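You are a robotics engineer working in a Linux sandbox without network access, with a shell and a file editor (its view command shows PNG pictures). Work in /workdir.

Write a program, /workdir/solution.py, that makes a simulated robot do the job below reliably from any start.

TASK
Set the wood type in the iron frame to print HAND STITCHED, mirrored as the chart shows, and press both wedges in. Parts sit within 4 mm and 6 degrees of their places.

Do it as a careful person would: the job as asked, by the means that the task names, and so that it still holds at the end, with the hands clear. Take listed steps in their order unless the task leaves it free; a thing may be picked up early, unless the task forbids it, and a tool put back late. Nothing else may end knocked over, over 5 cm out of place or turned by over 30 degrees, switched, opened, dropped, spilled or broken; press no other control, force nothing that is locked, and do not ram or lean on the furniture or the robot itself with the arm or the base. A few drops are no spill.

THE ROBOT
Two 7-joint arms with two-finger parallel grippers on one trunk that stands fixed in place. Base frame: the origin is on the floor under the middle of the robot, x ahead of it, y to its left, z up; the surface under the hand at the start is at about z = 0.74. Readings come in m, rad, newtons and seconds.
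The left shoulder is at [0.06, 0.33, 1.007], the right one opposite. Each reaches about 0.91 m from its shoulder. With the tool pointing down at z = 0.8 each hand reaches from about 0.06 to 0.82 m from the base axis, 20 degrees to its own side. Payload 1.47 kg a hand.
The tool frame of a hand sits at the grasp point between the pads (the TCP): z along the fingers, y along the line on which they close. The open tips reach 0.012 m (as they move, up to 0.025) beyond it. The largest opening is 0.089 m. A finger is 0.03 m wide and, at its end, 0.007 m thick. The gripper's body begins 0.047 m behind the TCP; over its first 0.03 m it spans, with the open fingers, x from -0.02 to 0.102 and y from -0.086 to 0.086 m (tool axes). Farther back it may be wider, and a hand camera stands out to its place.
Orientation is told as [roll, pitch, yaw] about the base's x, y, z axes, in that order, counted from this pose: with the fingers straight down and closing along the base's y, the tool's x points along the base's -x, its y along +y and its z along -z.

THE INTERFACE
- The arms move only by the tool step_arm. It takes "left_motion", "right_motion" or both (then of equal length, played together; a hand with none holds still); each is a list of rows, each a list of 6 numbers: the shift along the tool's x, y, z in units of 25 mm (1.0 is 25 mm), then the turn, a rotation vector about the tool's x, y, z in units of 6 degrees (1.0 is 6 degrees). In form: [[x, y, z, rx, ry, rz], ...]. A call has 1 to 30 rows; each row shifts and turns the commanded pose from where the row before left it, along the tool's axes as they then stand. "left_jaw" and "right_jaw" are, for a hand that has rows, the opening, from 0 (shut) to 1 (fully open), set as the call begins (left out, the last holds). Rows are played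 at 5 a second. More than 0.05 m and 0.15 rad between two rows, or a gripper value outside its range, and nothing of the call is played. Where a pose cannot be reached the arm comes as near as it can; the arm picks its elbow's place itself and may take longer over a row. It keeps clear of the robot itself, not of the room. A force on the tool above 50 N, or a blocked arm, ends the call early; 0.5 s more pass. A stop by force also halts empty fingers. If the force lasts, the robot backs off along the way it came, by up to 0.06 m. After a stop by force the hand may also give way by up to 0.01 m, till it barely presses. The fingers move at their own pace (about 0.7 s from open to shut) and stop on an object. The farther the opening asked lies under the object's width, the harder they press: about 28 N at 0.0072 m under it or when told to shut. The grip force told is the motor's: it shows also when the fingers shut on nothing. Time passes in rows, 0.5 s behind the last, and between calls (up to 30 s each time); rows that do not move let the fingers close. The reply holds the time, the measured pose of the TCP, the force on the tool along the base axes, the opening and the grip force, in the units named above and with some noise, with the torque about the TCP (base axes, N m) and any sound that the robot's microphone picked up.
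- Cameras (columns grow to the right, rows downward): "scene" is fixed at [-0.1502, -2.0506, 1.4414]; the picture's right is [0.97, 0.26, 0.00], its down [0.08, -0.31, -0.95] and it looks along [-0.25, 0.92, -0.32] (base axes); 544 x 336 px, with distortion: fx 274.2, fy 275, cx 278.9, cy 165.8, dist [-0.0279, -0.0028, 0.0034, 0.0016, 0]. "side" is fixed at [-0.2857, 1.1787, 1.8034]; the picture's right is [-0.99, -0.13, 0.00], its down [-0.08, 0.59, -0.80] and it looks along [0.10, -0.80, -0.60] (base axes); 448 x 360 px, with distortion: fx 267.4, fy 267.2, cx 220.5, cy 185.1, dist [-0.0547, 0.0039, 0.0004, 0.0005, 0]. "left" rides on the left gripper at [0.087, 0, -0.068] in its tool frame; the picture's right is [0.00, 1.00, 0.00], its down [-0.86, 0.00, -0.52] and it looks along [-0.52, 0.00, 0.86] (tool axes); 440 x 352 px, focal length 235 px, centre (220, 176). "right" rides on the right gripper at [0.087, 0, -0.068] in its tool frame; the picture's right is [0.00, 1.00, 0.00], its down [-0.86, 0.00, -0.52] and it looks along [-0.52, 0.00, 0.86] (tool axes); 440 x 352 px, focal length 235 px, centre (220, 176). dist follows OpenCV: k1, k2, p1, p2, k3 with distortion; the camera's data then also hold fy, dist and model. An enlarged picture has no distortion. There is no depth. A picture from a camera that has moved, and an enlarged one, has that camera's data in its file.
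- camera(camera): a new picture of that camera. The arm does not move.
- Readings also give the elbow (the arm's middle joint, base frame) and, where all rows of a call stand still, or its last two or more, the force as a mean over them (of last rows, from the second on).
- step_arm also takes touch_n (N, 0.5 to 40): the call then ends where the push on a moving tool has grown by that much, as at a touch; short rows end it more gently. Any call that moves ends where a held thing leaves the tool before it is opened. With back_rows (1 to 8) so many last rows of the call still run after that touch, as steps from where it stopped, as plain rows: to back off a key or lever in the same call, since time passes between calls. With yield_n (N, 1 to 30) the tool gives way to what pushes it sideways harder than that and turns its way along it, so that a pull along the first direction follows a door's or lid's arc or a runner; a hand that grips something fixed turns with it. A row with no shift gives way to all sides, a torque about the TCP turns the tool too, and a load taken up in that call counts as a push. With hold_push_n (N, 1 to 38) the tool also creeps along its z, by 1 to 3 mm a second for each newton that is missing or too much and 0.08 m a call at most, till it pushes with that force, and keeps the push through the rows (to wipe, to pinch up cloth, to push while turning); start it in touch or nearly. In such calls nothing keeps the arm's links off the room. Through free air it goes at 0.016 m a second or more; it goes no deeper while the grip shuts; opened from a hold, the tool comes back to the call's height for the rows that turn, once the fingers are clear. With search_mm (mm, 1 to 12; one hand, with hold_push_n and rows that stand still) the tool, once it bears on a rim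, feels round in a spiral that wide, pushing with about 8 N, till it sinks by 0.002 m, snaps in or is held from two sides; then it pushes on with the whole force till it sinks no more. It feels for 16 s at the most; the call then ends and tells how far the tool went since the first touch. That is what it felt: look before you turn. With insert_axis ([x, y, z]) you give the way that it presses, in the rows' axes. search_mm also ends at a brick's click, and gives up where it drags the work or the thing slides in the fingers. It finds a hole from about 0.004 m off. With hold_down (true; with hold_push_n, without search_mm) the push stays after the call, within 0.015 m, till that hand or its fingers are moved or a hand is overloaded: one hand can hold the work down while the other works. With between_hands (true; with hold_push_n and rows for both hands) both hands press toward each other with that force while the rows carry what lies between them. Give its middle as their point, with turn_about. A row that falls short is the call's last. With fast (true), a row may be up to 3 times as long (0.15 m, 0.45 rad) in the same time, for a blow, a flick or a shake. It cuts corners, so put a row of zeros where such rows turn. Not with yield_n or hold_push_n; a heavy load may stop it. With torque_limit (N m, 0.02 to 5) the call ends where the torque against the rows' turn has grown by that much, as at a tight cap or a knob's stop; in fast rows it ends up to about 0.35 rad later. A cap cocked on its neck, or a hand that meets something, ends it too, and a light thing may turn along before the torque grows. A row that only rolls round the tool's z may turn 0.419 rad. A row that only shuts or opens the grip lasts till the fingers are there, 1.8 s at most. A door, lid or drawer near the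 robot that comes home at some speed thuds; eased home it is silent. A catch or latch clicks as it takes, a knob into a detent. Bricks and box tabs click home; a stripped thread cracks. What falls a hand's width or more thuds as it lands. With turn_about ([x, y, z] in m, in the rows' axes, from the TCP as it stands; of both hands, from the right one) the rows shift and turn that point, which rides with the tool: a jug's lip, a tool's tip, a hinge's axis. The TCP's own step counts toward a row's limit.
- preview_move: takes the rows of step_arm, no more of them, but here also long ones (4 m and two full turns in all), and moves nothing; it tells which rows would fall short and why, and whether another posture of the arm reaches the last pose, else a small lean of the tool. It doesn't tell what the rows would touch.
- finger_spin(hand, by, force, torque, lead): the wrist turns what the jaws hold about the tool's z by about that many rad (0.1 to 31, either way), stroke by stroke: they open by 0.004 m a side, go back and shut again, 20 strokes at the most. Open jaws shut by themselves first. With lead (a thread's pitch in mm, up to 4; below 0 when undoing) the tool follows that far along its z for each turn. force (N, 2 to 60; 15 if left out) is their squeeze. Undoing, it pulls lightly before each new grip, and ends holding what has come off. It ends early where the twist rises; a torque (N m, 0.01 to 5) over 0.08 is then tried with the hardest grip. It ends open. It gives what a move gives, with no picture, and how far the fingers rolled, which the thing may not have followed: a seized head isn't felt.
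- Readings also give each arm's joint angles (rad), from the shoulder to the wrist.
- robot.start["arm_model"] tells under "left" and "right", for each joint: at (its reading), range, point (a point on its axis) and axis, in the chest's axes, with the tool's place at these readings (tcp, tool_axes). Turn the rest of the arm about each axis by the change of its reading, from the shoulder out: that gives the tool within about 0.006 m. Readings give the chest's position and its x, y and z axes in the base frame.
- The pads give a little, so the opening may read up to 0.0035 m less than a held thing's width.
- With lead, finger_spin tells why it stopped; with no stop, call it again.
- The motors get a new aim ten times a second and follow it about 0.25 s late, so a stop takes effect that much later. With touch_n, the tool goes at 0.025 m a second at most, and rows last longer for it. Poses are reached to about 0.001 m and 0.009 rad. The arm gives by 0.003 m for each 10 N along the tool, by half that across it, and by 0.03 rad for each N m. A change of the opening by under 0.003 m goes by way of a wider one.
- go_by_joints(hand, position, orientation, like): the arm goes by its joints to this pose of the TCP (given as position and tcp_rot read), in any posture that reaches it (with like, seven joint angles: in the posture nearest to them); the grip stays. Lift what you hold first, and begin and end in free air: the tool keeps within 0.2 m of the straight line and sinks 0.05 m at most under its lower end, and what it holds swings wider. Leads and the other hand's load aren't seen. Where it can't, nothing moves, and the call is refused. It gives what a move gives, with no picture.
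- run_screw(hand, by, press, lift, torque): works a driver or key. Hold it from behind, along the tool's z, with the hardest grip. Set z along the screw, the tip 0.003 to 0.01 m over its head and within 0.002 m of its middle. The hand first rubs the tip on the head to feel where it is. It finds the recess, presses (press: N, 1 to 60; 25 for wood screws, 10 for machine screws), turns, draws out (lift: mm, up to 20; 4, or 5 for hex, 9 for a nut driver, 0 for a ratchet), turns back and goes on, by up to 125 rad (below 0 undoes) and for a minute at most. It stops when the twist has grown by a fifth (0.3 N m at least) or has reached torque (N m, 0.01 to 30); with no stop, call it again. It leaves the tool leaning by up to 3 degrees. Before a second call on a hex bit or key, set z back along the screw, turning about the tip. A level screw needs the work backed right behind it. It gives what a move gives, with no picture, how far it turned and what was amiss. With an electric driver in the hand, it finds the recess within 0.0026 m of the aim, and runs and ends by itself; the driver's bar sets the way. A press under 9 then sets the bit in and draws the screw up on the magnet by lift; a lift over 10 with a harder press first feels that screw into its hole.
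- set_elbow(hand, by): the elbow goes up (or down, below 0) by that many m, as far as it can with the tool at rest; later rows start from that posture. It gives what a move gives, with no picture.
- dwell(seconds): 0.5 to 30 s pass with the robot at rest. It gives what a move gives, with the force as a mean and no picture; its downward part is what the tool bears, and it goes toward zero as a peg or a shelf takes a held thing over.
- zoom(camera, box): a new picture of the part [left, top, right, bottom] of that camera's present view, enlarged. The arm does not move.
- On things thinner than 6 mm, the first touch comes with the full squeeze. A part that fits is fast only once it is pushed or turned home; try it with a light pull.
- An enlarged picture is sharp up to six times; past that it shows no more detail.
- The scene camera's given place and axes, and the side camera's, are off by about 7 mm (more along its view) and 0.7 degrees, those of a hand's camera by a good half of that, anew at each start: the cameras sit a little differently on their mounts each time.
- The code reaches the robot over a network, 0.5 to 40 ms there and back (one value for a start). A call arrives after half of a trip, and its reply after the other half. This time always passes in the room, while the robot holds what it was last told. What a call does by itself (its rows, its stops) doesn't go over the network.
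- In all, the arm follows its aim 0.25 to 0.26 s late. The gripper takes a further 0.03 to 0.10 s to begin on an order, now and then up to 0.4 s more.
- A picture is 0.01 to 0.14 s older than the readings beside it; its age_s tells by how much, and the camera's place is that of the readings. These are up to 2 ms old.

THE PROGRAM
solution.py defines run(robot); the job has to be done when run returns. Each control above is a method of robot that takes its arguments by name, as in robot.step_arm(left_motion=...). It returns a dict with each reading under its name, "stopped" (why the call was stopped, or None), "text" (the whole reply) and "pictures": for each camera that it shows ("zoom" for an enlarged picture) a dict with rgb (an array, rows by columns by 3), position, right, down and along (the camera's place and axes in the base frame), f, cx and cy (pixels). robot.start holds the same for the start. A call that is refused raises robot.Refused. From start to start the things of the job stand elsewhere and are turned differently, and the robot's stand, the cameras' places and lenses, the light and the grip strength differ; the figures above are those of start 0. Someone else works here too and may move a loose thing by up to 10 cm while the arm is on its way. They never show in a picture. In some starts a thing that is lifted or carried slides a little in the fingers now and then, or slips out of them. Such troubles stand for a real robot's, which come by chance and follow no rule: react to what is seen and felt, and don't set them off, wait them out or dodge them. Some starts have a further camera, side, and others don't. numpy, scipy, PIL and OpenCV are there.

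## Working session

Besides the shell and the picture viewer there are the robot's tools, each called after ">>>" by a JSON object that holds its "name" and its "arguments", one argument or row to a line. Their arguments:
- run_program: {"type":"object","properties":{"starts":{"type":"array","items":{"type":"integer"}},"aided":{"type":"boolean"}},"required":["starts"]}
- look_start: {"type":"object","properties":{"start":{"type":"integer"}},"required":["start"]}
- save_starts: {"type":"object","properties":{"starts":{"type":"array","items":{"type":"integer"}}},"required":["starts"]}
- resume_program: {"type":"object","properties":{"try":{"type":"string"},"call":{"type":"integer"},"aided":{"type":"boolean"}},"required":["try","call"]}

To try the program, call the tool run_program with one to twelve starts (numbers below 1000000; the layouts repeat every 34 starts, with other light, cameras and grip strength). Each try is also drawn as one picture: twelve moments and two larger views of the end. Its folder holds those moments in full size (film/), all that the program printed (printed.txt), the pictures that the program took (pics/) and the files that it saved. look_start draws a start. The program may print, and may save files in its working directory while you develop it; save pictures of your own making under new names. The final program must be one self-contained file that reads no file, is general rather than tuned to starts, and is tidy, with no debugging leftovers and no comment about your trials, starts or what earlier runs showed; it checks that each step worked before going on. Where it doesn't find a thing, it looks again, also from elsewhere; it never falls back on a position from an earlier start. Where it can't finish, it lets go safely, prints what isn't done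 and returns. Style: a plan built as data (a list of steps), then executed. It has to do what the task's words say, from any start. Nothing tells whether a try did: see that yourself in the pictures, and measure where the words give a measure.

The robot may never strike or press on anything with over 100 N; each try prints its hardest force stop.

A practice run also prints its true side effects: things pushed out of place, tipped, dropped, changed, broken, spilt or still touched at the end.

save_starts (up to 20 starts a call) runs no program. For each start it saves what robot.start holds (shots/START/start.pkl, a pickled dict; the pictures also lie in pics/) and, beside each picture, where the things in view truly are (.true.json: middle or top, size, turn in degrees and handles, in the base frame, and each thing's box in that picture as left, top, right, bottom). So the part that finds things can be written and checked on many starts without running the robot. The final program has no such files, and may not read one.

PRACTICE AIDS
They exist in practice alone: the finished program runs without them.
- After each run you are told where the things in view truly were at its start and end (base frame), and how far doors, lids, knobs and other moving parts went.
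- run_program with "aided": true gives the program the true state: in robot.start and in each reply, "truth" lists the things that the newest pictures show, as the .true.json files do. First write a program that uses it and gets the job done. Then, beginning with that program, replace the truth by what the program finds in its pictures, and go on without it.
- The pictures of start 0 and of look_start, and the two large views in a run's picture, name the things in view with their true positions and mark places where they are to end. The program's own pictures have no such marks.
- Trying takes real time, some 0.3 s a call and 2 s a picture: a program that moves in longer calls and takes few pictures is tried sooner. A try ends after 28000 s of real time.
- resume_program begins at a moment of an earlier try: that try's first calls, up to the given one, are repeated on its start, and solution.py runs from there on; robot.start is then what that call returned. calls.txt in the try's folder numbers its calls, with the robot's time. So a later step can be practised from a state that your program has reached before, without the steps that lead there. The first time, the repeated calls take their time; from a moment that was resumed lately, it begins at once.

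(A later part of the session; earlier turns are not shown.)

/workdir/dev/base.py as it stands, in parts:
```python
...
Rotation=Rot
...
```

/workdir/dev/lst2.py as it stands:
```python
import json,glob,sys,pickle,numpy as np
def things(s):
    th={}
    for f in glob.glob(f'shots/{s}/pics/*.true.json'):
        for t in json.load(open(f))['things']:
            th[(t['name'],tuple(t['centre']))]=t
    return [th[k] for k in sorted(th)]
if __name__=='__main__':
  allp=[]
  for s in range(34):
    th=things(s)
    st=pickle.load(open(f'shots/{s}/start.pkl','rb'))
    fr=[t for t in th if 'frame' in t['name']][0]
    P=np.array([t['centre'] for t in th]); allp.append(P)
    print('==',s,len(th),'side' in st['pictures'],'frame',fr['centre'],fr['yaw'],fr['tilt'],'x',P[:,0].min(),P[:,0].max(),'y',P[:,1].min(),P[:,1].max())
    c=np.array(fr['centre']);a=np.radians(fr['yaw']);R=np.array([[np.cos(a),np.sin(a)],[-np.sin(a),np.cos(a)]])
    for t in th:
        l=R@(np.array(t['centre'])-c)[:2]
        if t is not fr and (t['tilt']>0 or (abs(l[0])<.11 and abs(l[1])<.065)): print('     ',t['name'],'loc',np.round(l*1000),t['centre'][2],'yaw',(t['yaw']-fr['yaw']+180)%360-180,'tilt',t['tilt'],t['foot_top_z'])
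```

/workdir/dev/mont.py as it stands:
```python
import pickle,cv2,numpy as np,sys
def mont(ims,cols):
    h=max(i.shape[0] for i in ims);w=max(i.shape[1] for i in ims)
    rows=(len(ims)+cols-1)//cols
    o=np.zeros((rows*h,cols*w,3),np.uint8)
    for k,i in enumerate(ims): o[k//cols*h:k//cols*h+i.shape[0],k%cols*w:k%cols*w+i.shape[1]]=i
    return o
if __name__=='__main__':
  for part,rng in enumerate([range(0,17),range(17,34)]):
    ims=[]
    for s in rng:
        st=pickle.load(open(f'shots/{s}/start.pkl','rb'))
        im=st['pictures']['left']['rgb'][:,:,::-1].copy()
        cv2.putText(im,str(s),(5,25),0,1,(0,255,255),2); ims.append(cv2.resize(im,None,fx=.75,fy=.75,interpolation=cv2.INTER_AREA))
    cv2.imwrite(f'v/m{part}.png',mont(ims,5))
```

>>> {"name": "run_program", "arguments": {
  "starts": [1,3,9,10,11,12,18,23,27,28,32,33],
  "aided": true
}}

```text
start 1: the program ran to its end; ended at 69 s after 192 calls; force stops 0; side effects: none; picture: runs/008_start1/film.png
truly, at the start (base frame, m): iron type frame middle [0.655, 0.03, 0.748], turned -90.0 degrees; letter h block middle [0.541, 0.397, 0.768], turned -179.0 degrees; letter a block middle [0.695, 0.349, 0.768], turned 21.0 degrees; letter n block middle [0.773, -0.023, 0.752], turned 171.0 degrees; letter d block middle [0.736, 0.082, 0.752], turned 45.0 degrees; sprig block middle [0.585, 0.015, 0.763], turned -19.0 degrees; letter s block middle [0.666, -0.206, 0.768], turned 93.0 degrees; letter t block middle [0.522, -0.011, 0.752], turned 48.0 degrees; letter i block middle [0.626, 0.274, 0.768], turned -16.0 degrees; letter t block middle [0.576, 0.067, 0.752], turned -97.0 degrees; letter c block middle [0.726, -0.006, 0.749], turned -59.0 degrees; letter h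 block middle [0.56, -0.03, 0.752], turned -176.0 degrees; letter e block middle [0.644, 0.149, 0.752], turned -146.0 degrees; letter d block middle [0.811, 0.249, 0.752], turned 167.0 degrees; brass wedge middle [0.649, -0.252, 0.773], turned -103.0 degrees; brass wedge middle [0.474, -0.335, 0.757], turned 175.0 degrees
truly, at the end (base frame, m): iron type frame middle [0.655, 0.03, 0.748], turned -90.0 degrees; letter h block middle [0.541, 0.397, 0.768], turned -179.0 degrees; letter a block middle [0.695, 0.349, 0.768], turned 21.0 degrees; letter n block middle [0.773, -0.023, 0.752], turned 171.0 degrees; letter d block middle [0.736, 0.082, 0.752], turned 45.0 degrees; sprig block middle [0.585, 0.015, 0.763], turned -19.0 degrees; letter s block middle [0.666, -0.206, 0.768], turned 93.0 degrees; letter t block middle [0.522, -0.011, 0.752], turned 48.0 degrees; letter i block middle [0.626, 0.274, 0.768], turned -16.0 degrees; letter t block middle [0.576, 0.067, 0.752], turned -97.0 degrees; letter c block middle [0.726, -0.006, 0.749], turned -59.0 degrees; letter h block middle [0.56, -0.03, 0.752], turned -176.0 degrees; letter e block middle [0.644, 0.149, 0.752], turned -146.0 degrees; brass wedge middle [0.649, -0.252, 0.773], turned -103.0 degrees; brass wedge middle [0.474, -0.335, 0.757], turned 175.0 degrees; letter k block middle [0.57, 0.235, 0.768], turned -90.0 degrees
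no ik left [0.7112 0.0299 0.9085] [-1.]
no ik right [0.7112 0.0301 0.9085] [-1.]

start 3: the program ran to its end; ended at 74 s after 206 calls; force stops 0; side effects: none; picture: runs/008_start3/film.png
truly, at the start (base frame, m): iron type frame middle [0.539, -0.104, 0.748], turned 13.0 degrees; letter h block middle [0.666, 0.122, 0.768], turned -61.0 degrees; letter a block middle [0.507, 0.249, 0.768], turned -85.0 degrees; letter n block middle [0.716, -0.384, 0.752], turned 18.0 degrees; letter d block middle [0.436, 0.295, 0.768], turned -113.0 degrees; sprig block middle [0.429, -0.191, 0.752], turned 120.0 degrees; letter s block middle [0.668, -0.181, 0.752], turned 45.0 degrees; letter t block middle [0.427, -0.041, 0.749], turned -77.0 degrees; letter i block middle [0.515, -0.06, 0.769], turned -106.0 degrees; letter t block middle [0.505, -0.298, 0.768], turned 14.0 degrees; letter c block middle [0.616, 0.027, 0.752], turned -165.0 degrees; letter h block middle [0.706, 0.076, 0.752], turned -131.0 degrees; letter e block middle [0.611, 0.184, 0.768], turned -143.0 degrees; letter d block middle [0.712, 0.32, 0.752], turned -91.0 degrees; brass wedge middle [0.57, -0.128, 0.762], turned -163.0 degrees; brass wedge middle [0.412, -0.398, 0.773], turned 150.0 degrees
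truly, at the end (base frame, m): iron type frame middle [0.539, -0.104, 0.748], turned 13.0 degrees; letter h block middle [0.666, 0.122, 0.768], turned -61.0 degrees; letter a block middle [0.507, 0.249, 0.768], turned -85.0 degrees; letter d block middle [0.436, 0.295, 0.768], turned -113.0 degrees; sprig block middle [0.429, -0.191, 0.752], turned 120.0 degrees; letter s block middle [0.668, -0.181, 0.752], turned 45.0 degrees; letter t block middle [0.427, -0.041, 0.749], turned -77.0 degrees; letter i block middle [0.515, -0.06, 0.769], turned -106.0 degrees; letter t block middle [0.505, -0.298, 0.768], turned 14.0 degrees; letter c block middle [0.616, 0.027, 0.752], turned -165.0 degrees; letter h block middle [0.706, 0.076, 0.752], turned -131.0 degrees; letter e block middle [0.611, 0.184, 0.768], turned -143.0 degrees; letter d block middle [0.712, 0.32, 0.752], turned -91.0 degrees; brass wedge middle [0.57, -0.128, 0.762], turned -163.0 degrees; brass wedge middle [0.412, -0.398, 0.773], turned 150.0 degrees; wedge parts board middle [0.539, -0.361, 0.75], turned -87.0 degrees

start 9: the program ran to its end; ended at 76 s after 206 calls; force stops 0; side effects: none; picture: runs/008_start9/film.png
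truly, at the start (base frame, m): iron type frame middle [0.599, 0.021, 0.748], turned -92.0 degrees; letter h block middle [0.576, 0.062, 0.763], turned 84.0 degrees; letter a block middle [0.748, 0.331, 0.768], turned 150.0 degrees; letter n block middle [0.754, 0.068, 0.752], turned -159.0 degrees; letter d block middle [0.504, 0.076, 0.752], turned -72.0 degrees; sprig block middle [0.544, 0.138, 0.752], turned -165.0 degrees; letter s block middle [0.636, -0.123, 0.748], turned 119.0 degrees; letter t block middle [0.434, -0.029, 0.752], turned 26.0 degrees; letter i block middle [0.451, 0.09, 0.752], turned -30.0 degrees; letter t block middle [0.687, 0.01, 0.752], turned 178.0 degrees; letter c block middle [0.575, -0.025, 0.761], turned -1.0 degrees; letter h block middle [0.511, 0.457, 0.752], turned -88.0 degrees; letter e block middle [0.63, 0.242, 0.768], turned 167.0 degrees; letter d block middle [0.69, 0.05, 0.752], turned -66.0 degrees; brass wedge middle [0.593, -0.118, 0.748], turned 86.0 degrees; brass wedge middle [0.492, -0.024, 0.757], turned 171.0 degrees
truly, at the end (base frame, m): iron type frame middle [0.599, 0.021, 0.748], turned -92.0 degrees; letter h block middle [0.576, 0.062, 0.763], turned 84.0 degrees; letter a block middle [0.748, 0.331, 0.768], turned 150.0 degrees; letter n block middle [0.754, 0.068, 0.752], turned -159.0 degrees; letter d block middle [0.504, 0.076, 0.752], turned -72.0 degrees; sprig block middle [0.544, 0.138, 0.752], turned -165.0 degrees; letter s block middle [0.636, -0.123, 0.748], turned 119.0 degrees; letter t block middle [0.434, -0.029, 0.752], turned 26.0 degrees; letter i block middle [0.451, 0.09, 0.752], turned -30.0 degrees; letter t block middle [0.687, 0.01, 0.752], turned 178.0 degrees;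 letter c block middle [0.575, -0.025, 0.761], turned -1.0 degrees; letter h block middle [0.511, 0.457, 0.752], turned -88.0 degrees; letter e block middle [0.63, 0.242, 0.768], turned 167.0 degrees; letter d block middle [0.69, 0.05, 0.752], turned -66.0 degrees; brass wedge middle [0.593, -0.118, 0.748], turned 86.0 degrees; brass wedge middle [0.492, -0.024, 0.757], turned 171.0 degrees

start 10: the program ran to its end; ended at 78 s after 199 calls; force stops 0; side effects: none; picture: runs/008_start10/film.png
truly, at the start (base frame, m): iron type frame middle [0.643, 0.062, 0.748], turned -89.0 degrees; letter h block middle [0.473, 0.291, 0.752], turned -174.0 degrees; letter a block middle [0.459, 0.447, 0.75], turned -28.0 degrees; letter n block middle [0.805, -0.147, 0.768], turned -169.0 degrees; letter d block middle [0.617, 0.275, 0.768], turned -18.0 degrees; sprig block middle [0.741, -0.006, 0.752], turned 123.0 degrees; letter s block middle [0.473, -0.065, 0.752], turned -76.0 degrees; letter t block middle [0.554, -0.04, 0.752], turned -29.0 degrees; letter i block middle [0.62, 0.156, 0.769], turned 106.0 degrees; letter t block middle [0.667, 0.035, 0.764], turned -64.0 degrees; letter c block middle [0.553, 0.11, 0.752], turned 32.0 degrees; letter h block middle [0.483, 0.353, 0.752], turned 129.0 degrees; letter e block middle [0.764, 0.304, 0.768], turned -54.0 degrees; letter d block middle [0.621, 0.044, 0.761], turned -1.0 degrees; brass wedge middle [0.518, 0.002, 0.757], turned 178.0 degrees; brass wedge middle [0.481, -0.027, 0.757], turned 17.0 degrees
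truly, at the end (base frame, m): iron type frame middle [0.643, 0.062, 0.748], turned -89.0 degrees; letter h block middle [0.473, 0.291, 0.752], turned -174.0 degrees; letter a block middle [0.459, 0.447, 0.75], turned -28.0 degrees; letter n block middle [0.805, -0.147, 0.768], turned -169.0 degrees; letter d block middle [0.617, 0.275, 0.768], turned -18.0 degrees; sprig block middle [0.741, -0.006, 0.752], turned 123.0 degrees; letter s block middle [0.473, -0.065, 0.752], turned -76.0 degrees; letter t block middle [0.554, -0.04, 0.752], turned -29.0 degrees; letter i block middle [0.62, 0.156, 0.769], turned 106.0 degrees; letter t block middle [0.667, 0.035, 0.764], turned -64.0 degrees; letter c block middle [0.553, 0.11, 0.752], turned 32.0 degrees; letter h block middle [0.483, 0.353, 0.752], turned 129.0 degrees; letter e block middle [0.764, 0.304, 0.768], turned -54.0 degrees; letter d block middle [0.621, 0.044, 0.761], turned -1.0 degrees; brass wedge middle [0.518, 0.002, 0.757], turned 178.0 degrees; brass wedge middle [0.481, -0.027, 0.757], turned 17.0 degrees
no ik right [0.6992 0.0621 0.9085] [-1.]

start 11: the program ran to its end; ended at 75 s after 199 calls; force stops 0; side effects: none; picture: runs/008_start11/film.png
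truly, at the start (base frame, m): iron type frame middle [0.605, 0.03, 0.748], turned -90.0 degrees; letter h block middle [0.619, 0.3, 0.768], turned 150.0 degrees; letter a block middle [0.764, 0.365, 0.752], turned -32.0 degrees; letter n block middle [0.628, 0.027, 0.764], turned -115.0 degrees; letter d block middle [0.628, 0.211, 0.768], turned 31.0 degrees; sprig block middle [0.726, 0.041, 0.752], turned 2.0 degrees; letter s block middle [0.527, 0.147, 0.752], turned 111.0 degrees; letter t block middle [0.666, -0.099, 0.752], turned -28.0 degrees; letter i block middle [0.526, 0.089, 0.746], turned -156.0 degrees; letter t block middle [0.511, 0.058, 0.752], turned 104.0 degrees; letter c block middle [0.652, 0.081, 0.769], turned 11.0 degrees; letter h block middle [0.623, -0.041, 0.769], turned 42.0 degrees; letter e block middle [0.471, 0.153, 0.748], turned -113.0 degrees; letter d block middle [0.58, 0.0, 0.769], turned -120.0 degrees; brass wedge middle [0.584, -0.258, 0.773], turned -109.0 degrees; brass wedge middle [0.506, -0.255, 0.773], turned 67.0 degrees
truly, at the end (base frame, m): iron type frame middle [0.605, 0.03, 0.748], turned -90.0 degrees; letter h block middle [0.619, 0.3, 0.768], turned 150.0 degrees; letter a block middle [0.764, 0.365, 0.752], turned -32.0 degrees; letter n block middle [0.628, 0.027, 0.764], turned -115.0 degrees; letter d block middle [0.628, 0.211, 0.768], turned 31.0 degrees; sprig block middle [0.726, 0.041, 0.752], turned 2.0 degrees; letter s block middle [0.527, 0.147, 0.752], turned 111.0 degrees; letter t block middle [0.666, -0.099, 0.752], turned -28.0 degrees; letter i block middle [0.526, 0.089, 0.746], turned -156.0 degrees; letter t block middle [0.511, 0.058, 0.752], turned 104.0 degrees; letter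 c block middle [0.652, 0.081, 0.769], turned 11.0 degrees; letter h block middle [0.623, -0.041, 0.769], turned 42.0 degrees; letter e block middle [0.471, 0.153, 0.748], turned -113.0 degrees; letter d block middle [0.58, 0.0, 0.769], turned -120.0 degrees; brass wedge middle [0.584, -0.258, 0.773], turned -109.0 degrees; brass wedge middle [0.506, -0.255, 0.773], turned 67.0 degrees
no ik right [0.6612 0.0301 0.9085] [-1.]

start 12: the program ran to its end; ended at 79 s after 206 calls; force stops 0; side effects: none; picture: runs/008_start12/film.png
truly, at the start (base frame, m): iron type frame middle [0.587, -0.013, 0.748], turned -83.0 degrees; letter h block middle [0.701, 0.31, 0.768], turned -173.0 degrees; letter a block middle [0.478, 0.324, 0.768], turned -129.0 degrees; letter n block middle [0.604, 0.049, 0.763], turned -88.0 degrees; letter d block middle [0.708, 0.194, 0.768], turned -170.0 degrees; sprig block middle [0.743, -0.063, 0.752], turned -148.0 degrees; letter s block middle [0.618, -0.327, 0.768], turned -100.0 degrees; letter t block middle [0.512, -0.33, 0.768], turned 82.0 degrees; letter i block middle [0.651, 0.118, 0.752], turned -109.0 degrees; letter t block middle [0.5, -0.215, 0.768], turned 71.0 degrees; letter c block middle [0.559, 0.278, 0.768], turned 171.0 degrees; letter h block middle [0.541, -0.145, 0.752], turned 57.0 degrees; letter e block middle [0.561, 0.004, 0.759], turned -167.0 degrees; letter d block middle [0.543, 0.409, 0.752], turned 83.0 degrees; brass wedge middle [0.741, -0.25, 0.773], turned 58.0 degrees; brass wedge middle [0.595, -0.449, 0.748], turned 134.0 degrees
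truly, at the end (base frame, m): iron type frame middle [0.587, -0.013, 0.748], turned -83.0 degrees; letter h block middle [0.701, 0.31, 0.768], turned -173.0 degrees; letter a block middle [0.478, 0.324, 0.768], turned -129.0 degrees; letter n block middle [0.604, 0.049, 0.763], turned -88.0 degrees; letter d block middle [0.708, 0.194, 0.768], turned -170.0 degrees; sprig block middle [0.743, -0.063, 0.752], turned -148.0 degrees; letter s block middle [0.618, -0.327, 0.768], turned -100.0 degrees; letter t block middle [0.512, -0.33, 0.768], turned 82.0 degrees; letter i block middle [0.651, 0.118, 0.752], turned -109.0 degrees; letter t block middle [0.5, -0.215, 0.768], turned 71.0 degrees; letter c block middle [0.559, 0.278, 0.768], turned 171.0 degrees; letter h block middle [0.541, -0.145, 0.752], turned 57.0 degrees; letter e block middle [0.561, 0.004, 0.759], turned -167.0 degrees; letter d block middle [0.543, 0.409, 0.752], turned 83.0 degrees; brass wedge middle [0.741, -0.25, 0.773], turned 58.0 degrees; brass wedge middle [0.595, -0.449, 0.748], turned 134.0 degrees

start 18: the program ran to its end; ended at 79 s after 206 calls; force stops 0; side effects: none; picture: runs/008_start18/film.png
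truly, at the start (base frame, m): iron type frame middle [0.584, 0.024, 0.748], turned -84.0 degrees; letter h block middle [0.373, 0.317, 0.752], turned 89.0 degrees; letter a block middle [0.653, 0.295, 0.768], turned -124.0 degrees; letter n block middle [0.683, -0.24, 0.768], turned -119.0 degrees; letter d block middle [0.536, 0.159, 0.752], turned 134.0 degrees; sprig block middle [0.409, -0.389, 0.752], turned -22.0 degrees; letter s block middle [0.555, 0.042, 0.764], turned 96.0 degrees; letter t block middle [0.626, -0.116, 0.749], turned 28.0 degrees; letter i block middle [0.455, 0.119, 0.752], turned -123.0 degrees; letter t block middle [0.548, -0.4, 0.752], turned -88.0 degrees; letter c block middle [0.528, 0.086, 0.769], turned 121.0 degrees; letter h block middle [0.62, 0.095, 0.769], turned 121.0 degrees; letter e block middle [0.62, 0.159, 0.752], turned -110.0 degrees; letter d block middle [0.45, 0.02, 0.752], turned -92.0 degrees; brass wedge middle [0.61, -0.001, 0.77], turned 42.0 degrees; brass wedge middle [0.598, -0.337, 0.773], turned -168.0 degrees
truly, at the end (base frame, m): iron type frame middle [0.584, 0.024, 0.748], turned -84.0 degrees; letter h block middle [0.373, 0.317, 0.752], turned 89.0 degrees; letter n block middle [0.683, -0.24, 0.768], turned -119.0 degrees; letter d block middle [0.536, 0.159, 0.752], turned 134.0 degrees; sprig block middle [0.409, -0.389, 0.752], turned -22.0 degrees; letter s block middle [0.555, 0.042, 0.764], turned 96.0 degrees; letter t block middle [0.626, -0.116, 0.749], turned 28.0 degrees; letter i block middle [0.455, 0.119, 0.752], turned -123.0 degrees; letter t block middle [0.548, -0.4, 0.752], turned -88.0 degrees; letter c block middle [0.528, 0.086, 0.769], turned 121.0 degrees;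 letter h block middle [0.62, 0.095, 0.769], turned 121.0 degrees; letter d block middle [0.45, 0.02, 0.752], turned -92.0 degrees; brass wedge middle [0.61, -0.001, 0.77], turned 42.0 degrees; brass wedge middle [0.598, -0.337, 0.773], turned -168.0 degrees; letter k block middle [0.47, 0.235, 0.768], turned -90.0 degrees; wood type board middle [0.545, 0.305, 0.75], turned -90.0 degrees

start 23: the program ran to its end; ended at 69 s after 192 calls; force stops 0; side effects: none; picture: runs/008_start23/film.png
truly, at the start (base frame, m): iron type frame middle [0.671, -0.006, 0.748], turned -74.0 degrees; letter h block middle [0.713, 0.308, 0.768], turned 42.0 degrees; letter a block middle [0.741, 0.218, 0.768], turned -16.0 degrees; letter n block middle [0.682, -0.336, 0.768], turned -110.0 degrees; letter d block middle [0.538, 0.029, 0.752], turned 119.0 degrees; sprig block middle [0.774, -0.044, 0.752], turned -64.0 degrees; letter s block middle [0.765, -0.346, 0.768], turned -70.0 degrees; letter t block middle [0.811, -0.136, 0.752], turned -46.0 degrees; letter i block middle [0.686, 0.2, 0.768], turned -173.0 degrees; letter t block middle [0.585, -0.248, 0.768], turned 94.0 degrees; letter c block middle [0.525, 0.218, 0.768], turned 150.0 degrees; letter h block middle [0.658, 0.116, 0.752], turned -163.0 degrees; letter e block middle [0.588, 0.302, 0.768], turned 73.0 degrees; letter d block middle [0.637, 0.017, 0.761], turned 16.0 degrees; brass wedge middle [0.492, -0.056, 0.757], turned 105.0 degrees; brass wedge middle [0.571, -0.313, 0.773], turned -135.0 degrees
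truly, at the end (base frame, m): iron type frame middle [0.671, -0.006, 0.748], turned -74.0 degrees; letter h block middle [0.713, 0.308, 0.768], turned 42.0 degrees; letter a block middle [0.741, 0.218, 0.768], turned -16.0 degrees; letter n block middle [0.682, -0.336, 0.768], turned -110.0 degrees; letter d block middle [0.538, 0.029, 0.752], turned 119.0 degrees; sprig block middle [0.774, -0.044, 0.752], turned -64.0 degrees; letter s block middle [0.765, -0.346, 0.768], turned -70.0 degrees; letter t block middle [0.811, -0.136, 0.752], turned -46.0 degrees; letter i block middle [0.686, 0.2, 0.768], turned -173.0 degrees; letter t block middle [0.585, -0.248, 0.768], turned 94.0 degrees; letter c block middle [0.525, 0.218, 0.768], turned 150.0 degrees; letter h block middle [0.658, 0.116, 0.752], turned -163.0 degrees; letter e block middle [0.588, 0.302, 0.768], turned 73.0 degrees; letter d block middle [0.637, 0.017, 0.761], turned 16.0 degrees; brass wedge middle [0.492, -0.056, 0.757], turned 105.0 degrees; brass wedge middle [0.571, -0.313, 0.773], turned -135.0 degrees
no ik left [ 0.7272 -0.0061  0.9085] [-1.]
no ik right [ 0.7272 -0.0059  0.9085] [-1.]

start 27: the program ran to its end; ended at 61 s after 171 calls; force stops 0; side effects: none; picture: runs/008_start27/film.png
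truly, at the start (base frame, m): iron type frame middle [0.699, -0.089, 0.748], turned -95.0 degrees; letter h block middle [0.629, -0.058, 0.758], turned 51.0 degrees; letter a block middle [0.708, 0.268, 0.768], turned 20.0 degrees; letter n block middle [0.614, -0.483, 0.752], turned 180.0 degrees; letter d block middle [0.742, 0.048, 0.752], turned -66.0 degrees; sprig block middle [0.586, -0.127, 0.752], turned -96.0 degrees; letter s block middle [0.426, -0.269, 0.752], turned 53.0 degrees; letter t block middle [0.517, -0.165, 0.752], turned 170.0 degrees; letter i block middle [0.726, 0.221, 0.768], turned 67.0 degrees; letter t block middle [0.524, -0.092, 0.752], turned 132.0 degrees; letter c block middle [0.426, 0.186, 0.752], turned 168.0 degrees; letter h block middle [0.468, 0.033, 0.752], turned -49.0 degrees; letter e block middle [0.778, -0.067, 0.752], turned 76.0 degrees; letter d block middle [0.558, 0.051, 0.752], turned 9.0 degrees; brass wedge middle [0.561, -0.431, 0.773], turned -79.0 degrees; brass wedge middle [0.44, -0.213, 0.757], turned 1.0 degrees
truly, at the end (base frame, m): iron type frame middle [0.699, -0.089, 0.748], turned -95.0 degrees; letter h block middle [0.629, -0.058, 0.758], turned 51.0 degrees; letter n block middle [0.614, -0.483, 0.752], turned 180.0 degrees; sprig block middle [0.586, -0.127, 0.752], turned -96.0 degrees; letter s block middle [0.426, -0.269, 0.752], turned 53.0 degrees; letter t block middle [0.517, -0.165, 0.752], turned 170.0 degrees; letter t block middle [0.524, -0.092, 0.752], turned 132.0 degrees; letter c block middle [0.426, 0.186, 0.752], turned 168.0 degrees; letter h block middle [0.468, 0.033, 0.752], turned -49.0 degrees; letter d block middle [0.558, 0.051, 0.752], turned 9.0 degrees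; brass wedge middle [0.561, -0.431, 0.773], turned -79.0 degrees; brass wedge middle [0.44, -0.213, 0.757], turned 1.0 degrees; wedge parts board middle [0.595, -0.345, 0.75], turned -90.0 degrees; letter r block middle [0.68, -0.415, 0.768], turned -90.0 degrees
no ik left [ 0.6794 -0.0997  0.859 ] [-1.]
no ik left [ 0.6979 -0.0802  0.861 ] [-1.]
no ik left [ 0.7552 -0.0891  0.9085] [-1.]
no ik left [ 0.6998 -0.0823  0.8429] [-1.]
no ik right [ 0.7552 -0.0889  0.9085] [-1.]

start 28: the program ran to its end; ended at 77 s after 206 calls; force stops 0; side effects: none; picture: runs/008_start28/film.png
truly, at the start (base frame, m): iron type frame middle [0.581, 0.012, 0.748], turned -92.0 degrees; letter h block middle [0.467, 0.444, 0.752], turned 140.0 degrees; letter a block middle [0.524, 0.16, 0.752], turned -143.0 degrees; letter n block middle [0.671, -0.053, 0.752], turned -80.0 degrees; letter d block middle [0.558, 0.051, 0.764], turned -58.0 degrees; sprig block middle [0.475, 0.096, 0.752], turned 72.0 degrees; letter s block middle [0.518, -0.341, 0.768], turned -1.0 degrees; letter t block middle [0.646, -0.149, 0.768], turned -156.0 degrees; letter i block middle [0.667, 0.379, 0.768], turned 129.0 degrees; letter t block middle [0.702, 0.023, 0.752], turned -128.0 degrees; letter c block middle [0.766, 0.218, 0.752], turned -164.0 degrees; letter h block middle [0.605, 0.153, 0.752], turned 63.0 degrees; letter e block middle [0.699, 0.098, 0.752], turned 134.0 degrees; letter d block middle [0.711, -0.059, 0.752], turned 49.0 degrees; brass wedge middle [0.736, -0.111, 0.757], turned -92.0 degrees; brass wedge middle [0.477, -0.329, 0.773], turned 166.0 degrees
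truly, at the end (base frame, m): iron type frame middle [0.581, 0.012, 0.748], turned -92.0 degrees; letter h block middle [0.467, 0.444, 0.752], turned 140.0 degrees; letter a block middle [0.524, 0.16, 0.752], turned -143.0 degrees; letter n block middle [0.671, -0.053, 0.752], turned -80.0 degrees; letter d block middle [0.558, 0.051, 0.764], turned -58.0 degrees; sprig block middle [0.475, 0.096, 0.752], turned 72.0 degrees; letter t block middle [0.646, -0.149, 0.768], turned -156.0 degrees; letter i block middle [0.667, 0.379, 0.768], turned 129.0 degrees; letter t block middle [0.702, 0.023, 0.752], turned -128.0 degrees; letter c block middle [0.766, 0.218, 0.752], turned -164.0 degrees; letter h block middle [0.605, 0.153, 0.752], turned 63.0 degrees; letter e block middle [0.699, 0.098, 0.752], turned 134.0 degrees; letter d block middle [0.711, -0.059, 0.752], turned 49.0 degrees; brass wedge middle [0.736, -0.111, 0.757], turned -92.0 degrees; brass wedge middle [0.477, -0.329, 0.773], turned 166.0 degrees; letter k block middle [0.52, 0.235, 0.768], turned -90.0 degrees

start 32: the program ran to its end; ended at 67 s after 185 calls; force stops 0; side effects: none; picture: runs/008_start32/film.png
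truly, at the start (base frame, m): iron type frame middle [0.674, 0.057, 0.748], turned -93.0 degrees; letter h block middle [0.753, 0.444, 0.752], turned -172.0 degrees; letter a block middle [0.719, 0.131, 0.769], turned -52.0 degrees; letter n block middle [0.475, -0.291, 0.752], turned 9.0 degrees; letter d block middle [0.783, 0.109, 0.752], turned -63.0 degrees; sprig block middle [0.695, -0.268, 0.768], turned -161.0 degrees; letter s block middle [0.699, 0.062, 0.764], turned -135.0 degrees; letter t block middle [0.67, -0.221, 0.768], turned 103.0 degrees; letter i block middle [0.656, 0.102, 0.758], turned -5.0 degrees; letter t block middle [0.644, -0.07, 0.752], turned -5.0 degrees; letter c block middle [0.519, 0.25, 0.768], turned -104.0 degrees; letter h block middle [0.821, 0.367, 0.752], turned -130.0 degrees; letter e block middle [0.654, 0.211, 0.768], turned -87.0 degrees; letter d block middle [0.696, 0.02, 0.764], turned 128.0 degrees; brass wedge middle [0.582, -0.043, 0.757], turned 136.0 degrees; brass wedge middle [0.471, -0.221, 0.757], turned 90.0 degrees
truly, at the end (base frame, m): iron type frame middle [0.674, 0.057, 0.748], turned -93.0 degrees; letter h block middle [0.753, 0.444, 0.752], turned -172.0 degrees; letter a block middle [0.719, 0.131, 0.769], turned -52.0 degrees; letter n block middle [0.475, -0.291, 0.752], turned 9.0 degrees; letter d block middle [0.783, 0.109, 0.752], turned -63.0 degrees; sprig block middle [0.695, -0.268, 0.768], turned -161.0 degrees; letter s block middle [0.699, 0.062, 0.764], turned -135.0 degrees; letter i block middle [0.656, 0.102, 0.758], turned -5.0 degrees; letter t block middle [0.644, -0.07, 0.752], turned -5.0 degrees; letter c block middle [0.519, 0.25, 0.768], turned -104.0 degrees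; letter h block middle [0.821, 0.367, 0.752], turned -130.0 degrees; letter e block middle [0.654, 0.211, 0.768], turned -87.0 degrees; letter d block middle [0.696, 0.02, 0.764], turned 128.0 degrees; brass wedge middle [0.582, -0.043, 0.757], turned 136.0 degrees; brass wedge middle [0.471, -0.221, 0.757], turned 90.0 degrees; letter k block middle [0.57, 0.235, 0.768], turned -90.0 degrees
no ik left [0.7302 0.0569 0.9085] [-1.]
no ik right [0.7302 0.0571 0.9085] [-1.]
no ik right [0.6748 0.0503 0.8429] [-1.]

start 33: the program ran to its end; ended at 77 s after 206 calls; force stops 0; side effects: none; picture: runs/008_start33/film.png
truly, at the start (base frame, m): iron type frame middle [0.528, 0.066, 0.748], turned 123.0 degrees; letter h block middle [0.771, 0.35, 0.752], turned -146.0 degrees; letter a block middle [0.573, 0.198, 0.752], turned 62.0 degrees; letter n block middle [0.473, -0.231, 0.768], turned 119.0 degrees; letter d block middle [0.692, 0.303, 0.768], turned -15.0 degrees; sprig block middle [0.539, 0.136, 0.769], turned -36.0 degrees; letter s block middle [0.526, 0.064, 0.769], turned 172.0 degrees; letter t block middle [0.574, 0.034, 0.759], turned 38.0 degrees; letter i block middle [0.565, 0.318, 0.768], turned -62.0 degrees; letter t block middle [0.64, 0.015, 0.752], turned -139.0 degrees; letter c block middle [0.772, 0.056, 0.752], turned -31.0 degrees; letter h block middle [0.617, 0.115, 0.752], turned 139.0 degrees; letter e block middle [0.53, 0.02, 0.763], turned -60.0 degrees; letter d block middle [0.676, 0.057, 0.752], turned -12.0 degrees; brass wedge middle [0.586, -0.226, 0.773], turned 117.0 degrees; brass wedge middle [0.567, -0.338, 0.757], turned 27.0 degrees
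truly, at the end (base frame, m): iron type frame middle [0.528, 0.066, 0.748], turned 123.0 degrees; letter h block middle [0.771, 0.35, 0.752], turned -146.0 degrees; letter a block middle [0.573, 0.198, 0.752], turned 62.0 degrees; letter n block middle [0.473, -0.231, 0.768], turned 119.0 degrees; letter d block middle [0.692, 0.303, 0.768], turned -15.0 degrees; sprig block middle [0.539, 0.136, 0.769], turned -36.0 degrees; letter s block middle [0.526, 0.064, 0.769], turned 172.0 degrees; letter t block middle [0.574, 0.034, 0.759], turned 38.0 degrees; letter i block middle [0.565, 0.318, 0.768], turned -62.0 degrees; letter t block middle [0.64, 0.015, 0.752], turned -139.0 degrees; letter c block middle [0.772, 0.056, 0.752], turned -31.0 degrees; letter h block middle [0.617, 0.115, 0.752], turned 139.0 degrees; letter e block middle [0.53, 0.02, 0.763], turned -60.0 degrees; letter d block middle [0.676, 0.057, 0.752], turned -12.0 degrees; brass wedge middle [0.586, -0.226, 0.773], turned 117.0 degrees; letter k block middle [0.503, 0.302, 0.768], turned -95.0 degrees
```

```bash
cd /workdir; ls -la --time-style=full-iso runs/008*/survey.pkl | cut -c24-; du -sh runs
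```

```text
t 69756738 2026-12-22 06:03:24.412674632 +0000 runs/008_start1/survey.pkl
t 72081095 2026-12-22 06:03:35.372675094 +0000 runs/008_start10/survey.pkl
t 72081095 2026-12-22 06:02:09.412671468 +0000 runs/008_start11/survey.pkl
t 74406284 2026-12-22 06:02:31.108672383 +0000 runs/008_start12/survey.pkl
t 74407639 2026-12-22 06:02:25.068672129 +0000 runs/008_start18/survey.pkl
t 69755909 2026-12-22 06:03:20.608674471 +0000 runs/008_start23/survey.pkl
t 62781969 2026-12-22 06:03:03.045120441 +0000 runs/008_start27/survey.pkl
t 74406614 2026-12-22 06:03:01.840673680 +0000 runs/008_start28/survey.pkl
t 74406284 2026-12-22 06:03:02.440673705 +0000 runs/008_start3/survey.pkl
t 67431050 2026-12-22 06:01:54.704670848 +0000 runs/008_start32/survey.pkl
t 74406760 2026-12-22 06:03:06.772673888 +0000 runs/008_start33/survey.pkl
t 74406284 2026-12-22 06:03:06.760673887 +0000 runs/008_start9/survey.pkl
1.3G	runs
```

```bash
cd /workdir; mkdir -p src; cat > src/a_head.py <<'E'
"""Sets wood type in the iron frame so that it prints HAND STITCHED, and presses both wedges in.

Lengths are in metres and angles in radians, unless a name or comment says otherwise.
A pose is a pair (position, rotation matrix) in the robot's base frame.
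"""
import itertools

import cv2
import numpy as np
from scipy import ndimage
from scipy.spatial.transform import Rotation

cv2.setNumThreads(1)

MM = 0.001
X, Y, Z = np.eye(3)

# The bench, the trays and the frame. Frame axes: x to the right, y to the back, origin on the top face.
TABLE_Z = 0.74
TRAY_Z = 0.756
FRAME_HALF = np.array([100.0, 55.0]) * MM
FRAME_HEIGHT = 17 * MM
CHANNEL_HALF = np.array([78.15, 12.75]) * MM
CHANNEL_DEPTH = 10 * MM
LABEL_HALF = np.array([30.0, 6.0]) * MM
LABEL_Y = -46 * MM
ROW_Y = {"back": 24 * MM, "front": -24 * MM}

# The forme as the chart shows it; each row is listed from its right end.
FORME = {"back": ["H", "A", "N", "D", "sprig", "wedge"],
         "front": ["S", "T", "I", "T", "C", "H", "E", "D", "wedge"]}

# The hand. Tool axes at zero roll, pitch and yaw, and the camera's place and axes in the tool frame.
TOOL_DOWN = np.diag([-1.0, 1.0, -1.0])
CAMERA_AT = np.array([0.087, 0.0, -0.068])
CAMERA_LEAN = 0.5445
CAMERA_AXES = np.array([[0, -np.cos(CAMERA_LEAN), -np.sin(CAMERA_LEAN)],
                        [1, 0, 0],
                        [0, -np.sin(CAMERA_LEAN), np.cos(CAMERA_LEAN)]])
PICTURE = np.array([440, 352])
FULL_OPENING = 0.0889


def wrap(angle):
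    return (angle + np.pi) % (2 * np.pi) - np.pi


def unit(v):
    return v / (np.linalg.norm(v, axis=-1, keepdims=True) + 1e-12)


def spin(axis, angle):
    """Rotation matrices about one unit axis, for one angle or an array of them."""
    k = np.cross(np.eye(3), axis)
    a = np.asarray(angle, float)[..., None, None]
    return np.eye(3) + np.sin(a) * k + (1 - np.cos(a)) * (k @ k)


def turn_by(vector):
    return Rotation.from_rotvec(vector).as_matrix()


def turn_between(a, b):
    """The rotation vector, in base axes, that takes rotation a to rotation b."""
    return Rotation.from_matrix(b @ np.swapaxes(a, -1, -2)).as_rotvec()


def angle_between(a, b):
    return np.linalg.norm(turn_between(a, b), axis=-1)


def grid(*axes):
    """All combinations of the given coordinates, one point to a row."""
    return np.stack(np.meshgrid(*axes, indexing="ij"), -1).reshape(-1, len(axes))


def finger_reach(opening):
    """How far the fingertips stand out beyond the TCP at this opening."""
    return np.interp(opening / MM, [0, 13, 24, 36, 49, 67, 89], [24.3, 25.2, 25.3, 24.5, 23.0, 19.6, 12.4]) * MM


E
cat > src/b_view.py <<'E'
# ---------------------------------------------------------------- pictures

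def sample(image, pixels):
    """The image at an array of sub-pixel places."""
    flat = pixels.reshape(-1, 2).astype(np.float32)
    count = len(flat)
    flat = np.concatenate([flat, np.zeros((-count % 1024, 2), np.float32)]).reshape(-1, 1024, 2)
    values = cv2.remap(image, flat, None, cv2.INTER_LINEAR, borderMode=cv2.BORDER_REPLICATE)
    return values.reshape(-1, *image.shape[2:])[:count].reshape(pixels.shape[:-1] + image.shape[2:])


def stitch(whole, tiles, zoom):
    """One large picture from the enlarged tiles of a view, exposed like the plain picture."""
    width, height = PICTURE
    large = cv2.resize(whole["rgb"], None, fx=zoom, fy=zoom, interpolation=cv2.INTER_CUBIC)

    def tone(rgb):
        small = cv2.resize(rgb, None, fx=0.125, fy=0.125, interpolation=cv2.INTER_AREA)
        return cv2.GaussianBlur(small.astype(np.float32), (0, 0), 4) + 2

    for tile in tiles:
        left = round(whole["cx"] * zoom - tile["cx"])
        top = round(whole["cy"] * zoom - tile["cy"])
        part = large[top:top + height, left:left + width]
        gain = cv2.resize(tone(part) / tone(tile["rgb"]), (width, height))
        part[:] = np.clip(tile["rgb"] * gain, 0, 255)
    steady = {key: np.mean([p[key] for p in [whole] + tiles], 0) for key in ("position", "right", "down", "along")}
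    return dict(steady, rgb=large, f=whole["f"] * zoom, cx=whole["cx"] * zoom, cy=whole["cy"] * zoom)


class View:
    """A hand camera's picture. mount is that camera's error (shift, turn), shared by all its views."""

    def __init__(self, picture, mount, opening):
        self.rgb = picture["rgb"]
        self.f = picture["f"]
        self.centre = np.array([picture["cx"], picture["cy"]]) - 0.5
        self.size = np.array(self.rgb.shape[1::-1])
        axes = np.array([picture["right"], picture["down"], picture["along"]]).T
        self.told = np.array(picture["position"]), Rotation.from_matrix(axes).as_matrix()
        self.mount = mount
        self.opening = opening
        self.refresh()

    def refresh(self):
        """Takes over the mount's present values and marks where the fingers cover the picture."""
        position, axes = self.told
        self.position = position + axes @ self.mount[:3]
        self.axes = axes @ turn_by(self.mount[3:])
        tool = axes @ CAMERA_AXES.T
        tcp = position - tool @ CAMERA_AT
        self.clear = np.ones(self.rgb.shape[:2], np.uint8)
        tip = finger_reach(self.opening)
        for side in (-1, 1):
            for thick, near, far in ((8, 22, -1), (16, 45, 18), (34, 70, 38)):
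                corners = grid([-17 * MM, 17 * MM], side * (self.opening / 2 + np.array([-0.7, thick]) * MM),
                               tip - np.array([near, far]) * MM)
                outline = cv2.convexHull(self.project(corners @ tool.T + tcp).astype(np.int32))
                cv2.fillConvexPoly(self.clear, outline, 0)

    def project(self, points):
        local = (points - self.position) @ self.axes
        return local[..., :2] / np.maximum(local[..., 2:], 0.01) * self.f + self.centre

    def rays(self, pixels):
        flat = (pixels - self.centre) / self.f
        return np.concatenate([flat, np.ones_like(flat[..., :1])], -1) @ self.axes.T

    def on_level(self, pixels, z):
        rays = self.rays(pixels)
        return self.position + rays * (z - self.position[2]) / np.minimum(rays[..., 2:], -1e-3)

    def pixel_size(self, point):
        return (point - self.position) @ self.axes[:, 2] / self.f

    def shows(self, pixels, border=3):
        inside = ((pixels >= border) & (pixels < self.size - 1 - border)).all(-1)
        at = np.clip(pixels, 0, self.size - 1).astype(int)
        return inside & (self.clear[at[..., 1], at[..., 0]] > 0)


def log_colour(rgb):
    return np.log(np.asarray(rgb, np.float32) + 6)


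E
cat > dev/data.py <<'E'
import pickle,glob,sys,os,numpy as np
sys.path.insert(0,'/workdir/dev')
from mont import mont
from lst2 import things
np.set_printoptions(precision=2,suppress=True,linewidth=170)
def lib(upto='z'):
    g={}
    src=''.join(open(f).read() for f in sorted(glob.glob('/workdir/src/*.py')) if os.path.basename(f)[0]<=upto)
    open('/tmp/lib_%d.py'%os.getpid(),'w').write(src)
    exec(compile(src,'/tmp/lib_%d.py'%os.getpid(),'exec'),g); return {k:v for k,v in g.items() if k[:2]!='__'}
def load(L,s,cal=True):
    f=f'/workdir/data/{s}.pkl'
    if not os.path.exists(f):
        d=pickle.load(open(glob.glob(f'/workdir/runs/008_start{s}/survey.pkl')[0],'rb'))
        vs=[(v['hand'],v['kind'],L['stitch'](v['pics'][0],v['pics'][1:],3 if v['kind']=='survey' else 2)) for v in d['views']]
        pickle.dump(vs,open(f,'wb'))
    mounts={'left':np.zeros(6),'right':np.zeros(6)}
    if cal and os.path.exists(f+'.cal'): mounts=pickle.load(open(f+'.cal','rb'))[0]
    out=[]
    for h,k,p in pickle.load(open(f,'rb')):
        v=L['View'](p,mounts[h],0.0889); v.kind=k; v.hand=h; out.append(v)
    return out,mounts
STARTS=[1,3,9,10,11,12,18,23,27,28,32,33]
E
mkdir -p data; cat > /tmp/t.py <<'E'
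import sys; sys.path.insert(0,'dev')
from data import *
L=lib(); import cv2
for s in STARTS: vs,_=load(L,s)
vs,_=load(L,11)
v=vs[4]; im=v.rgb[:,:,::-1].copy(); im[(v.clear==0)]//=2; im[...,2][v.clear==0]+=60
cv2.imwrite('v/a.png',im)
E
python3 /tmp/t.py
```

```text
(no output)
```

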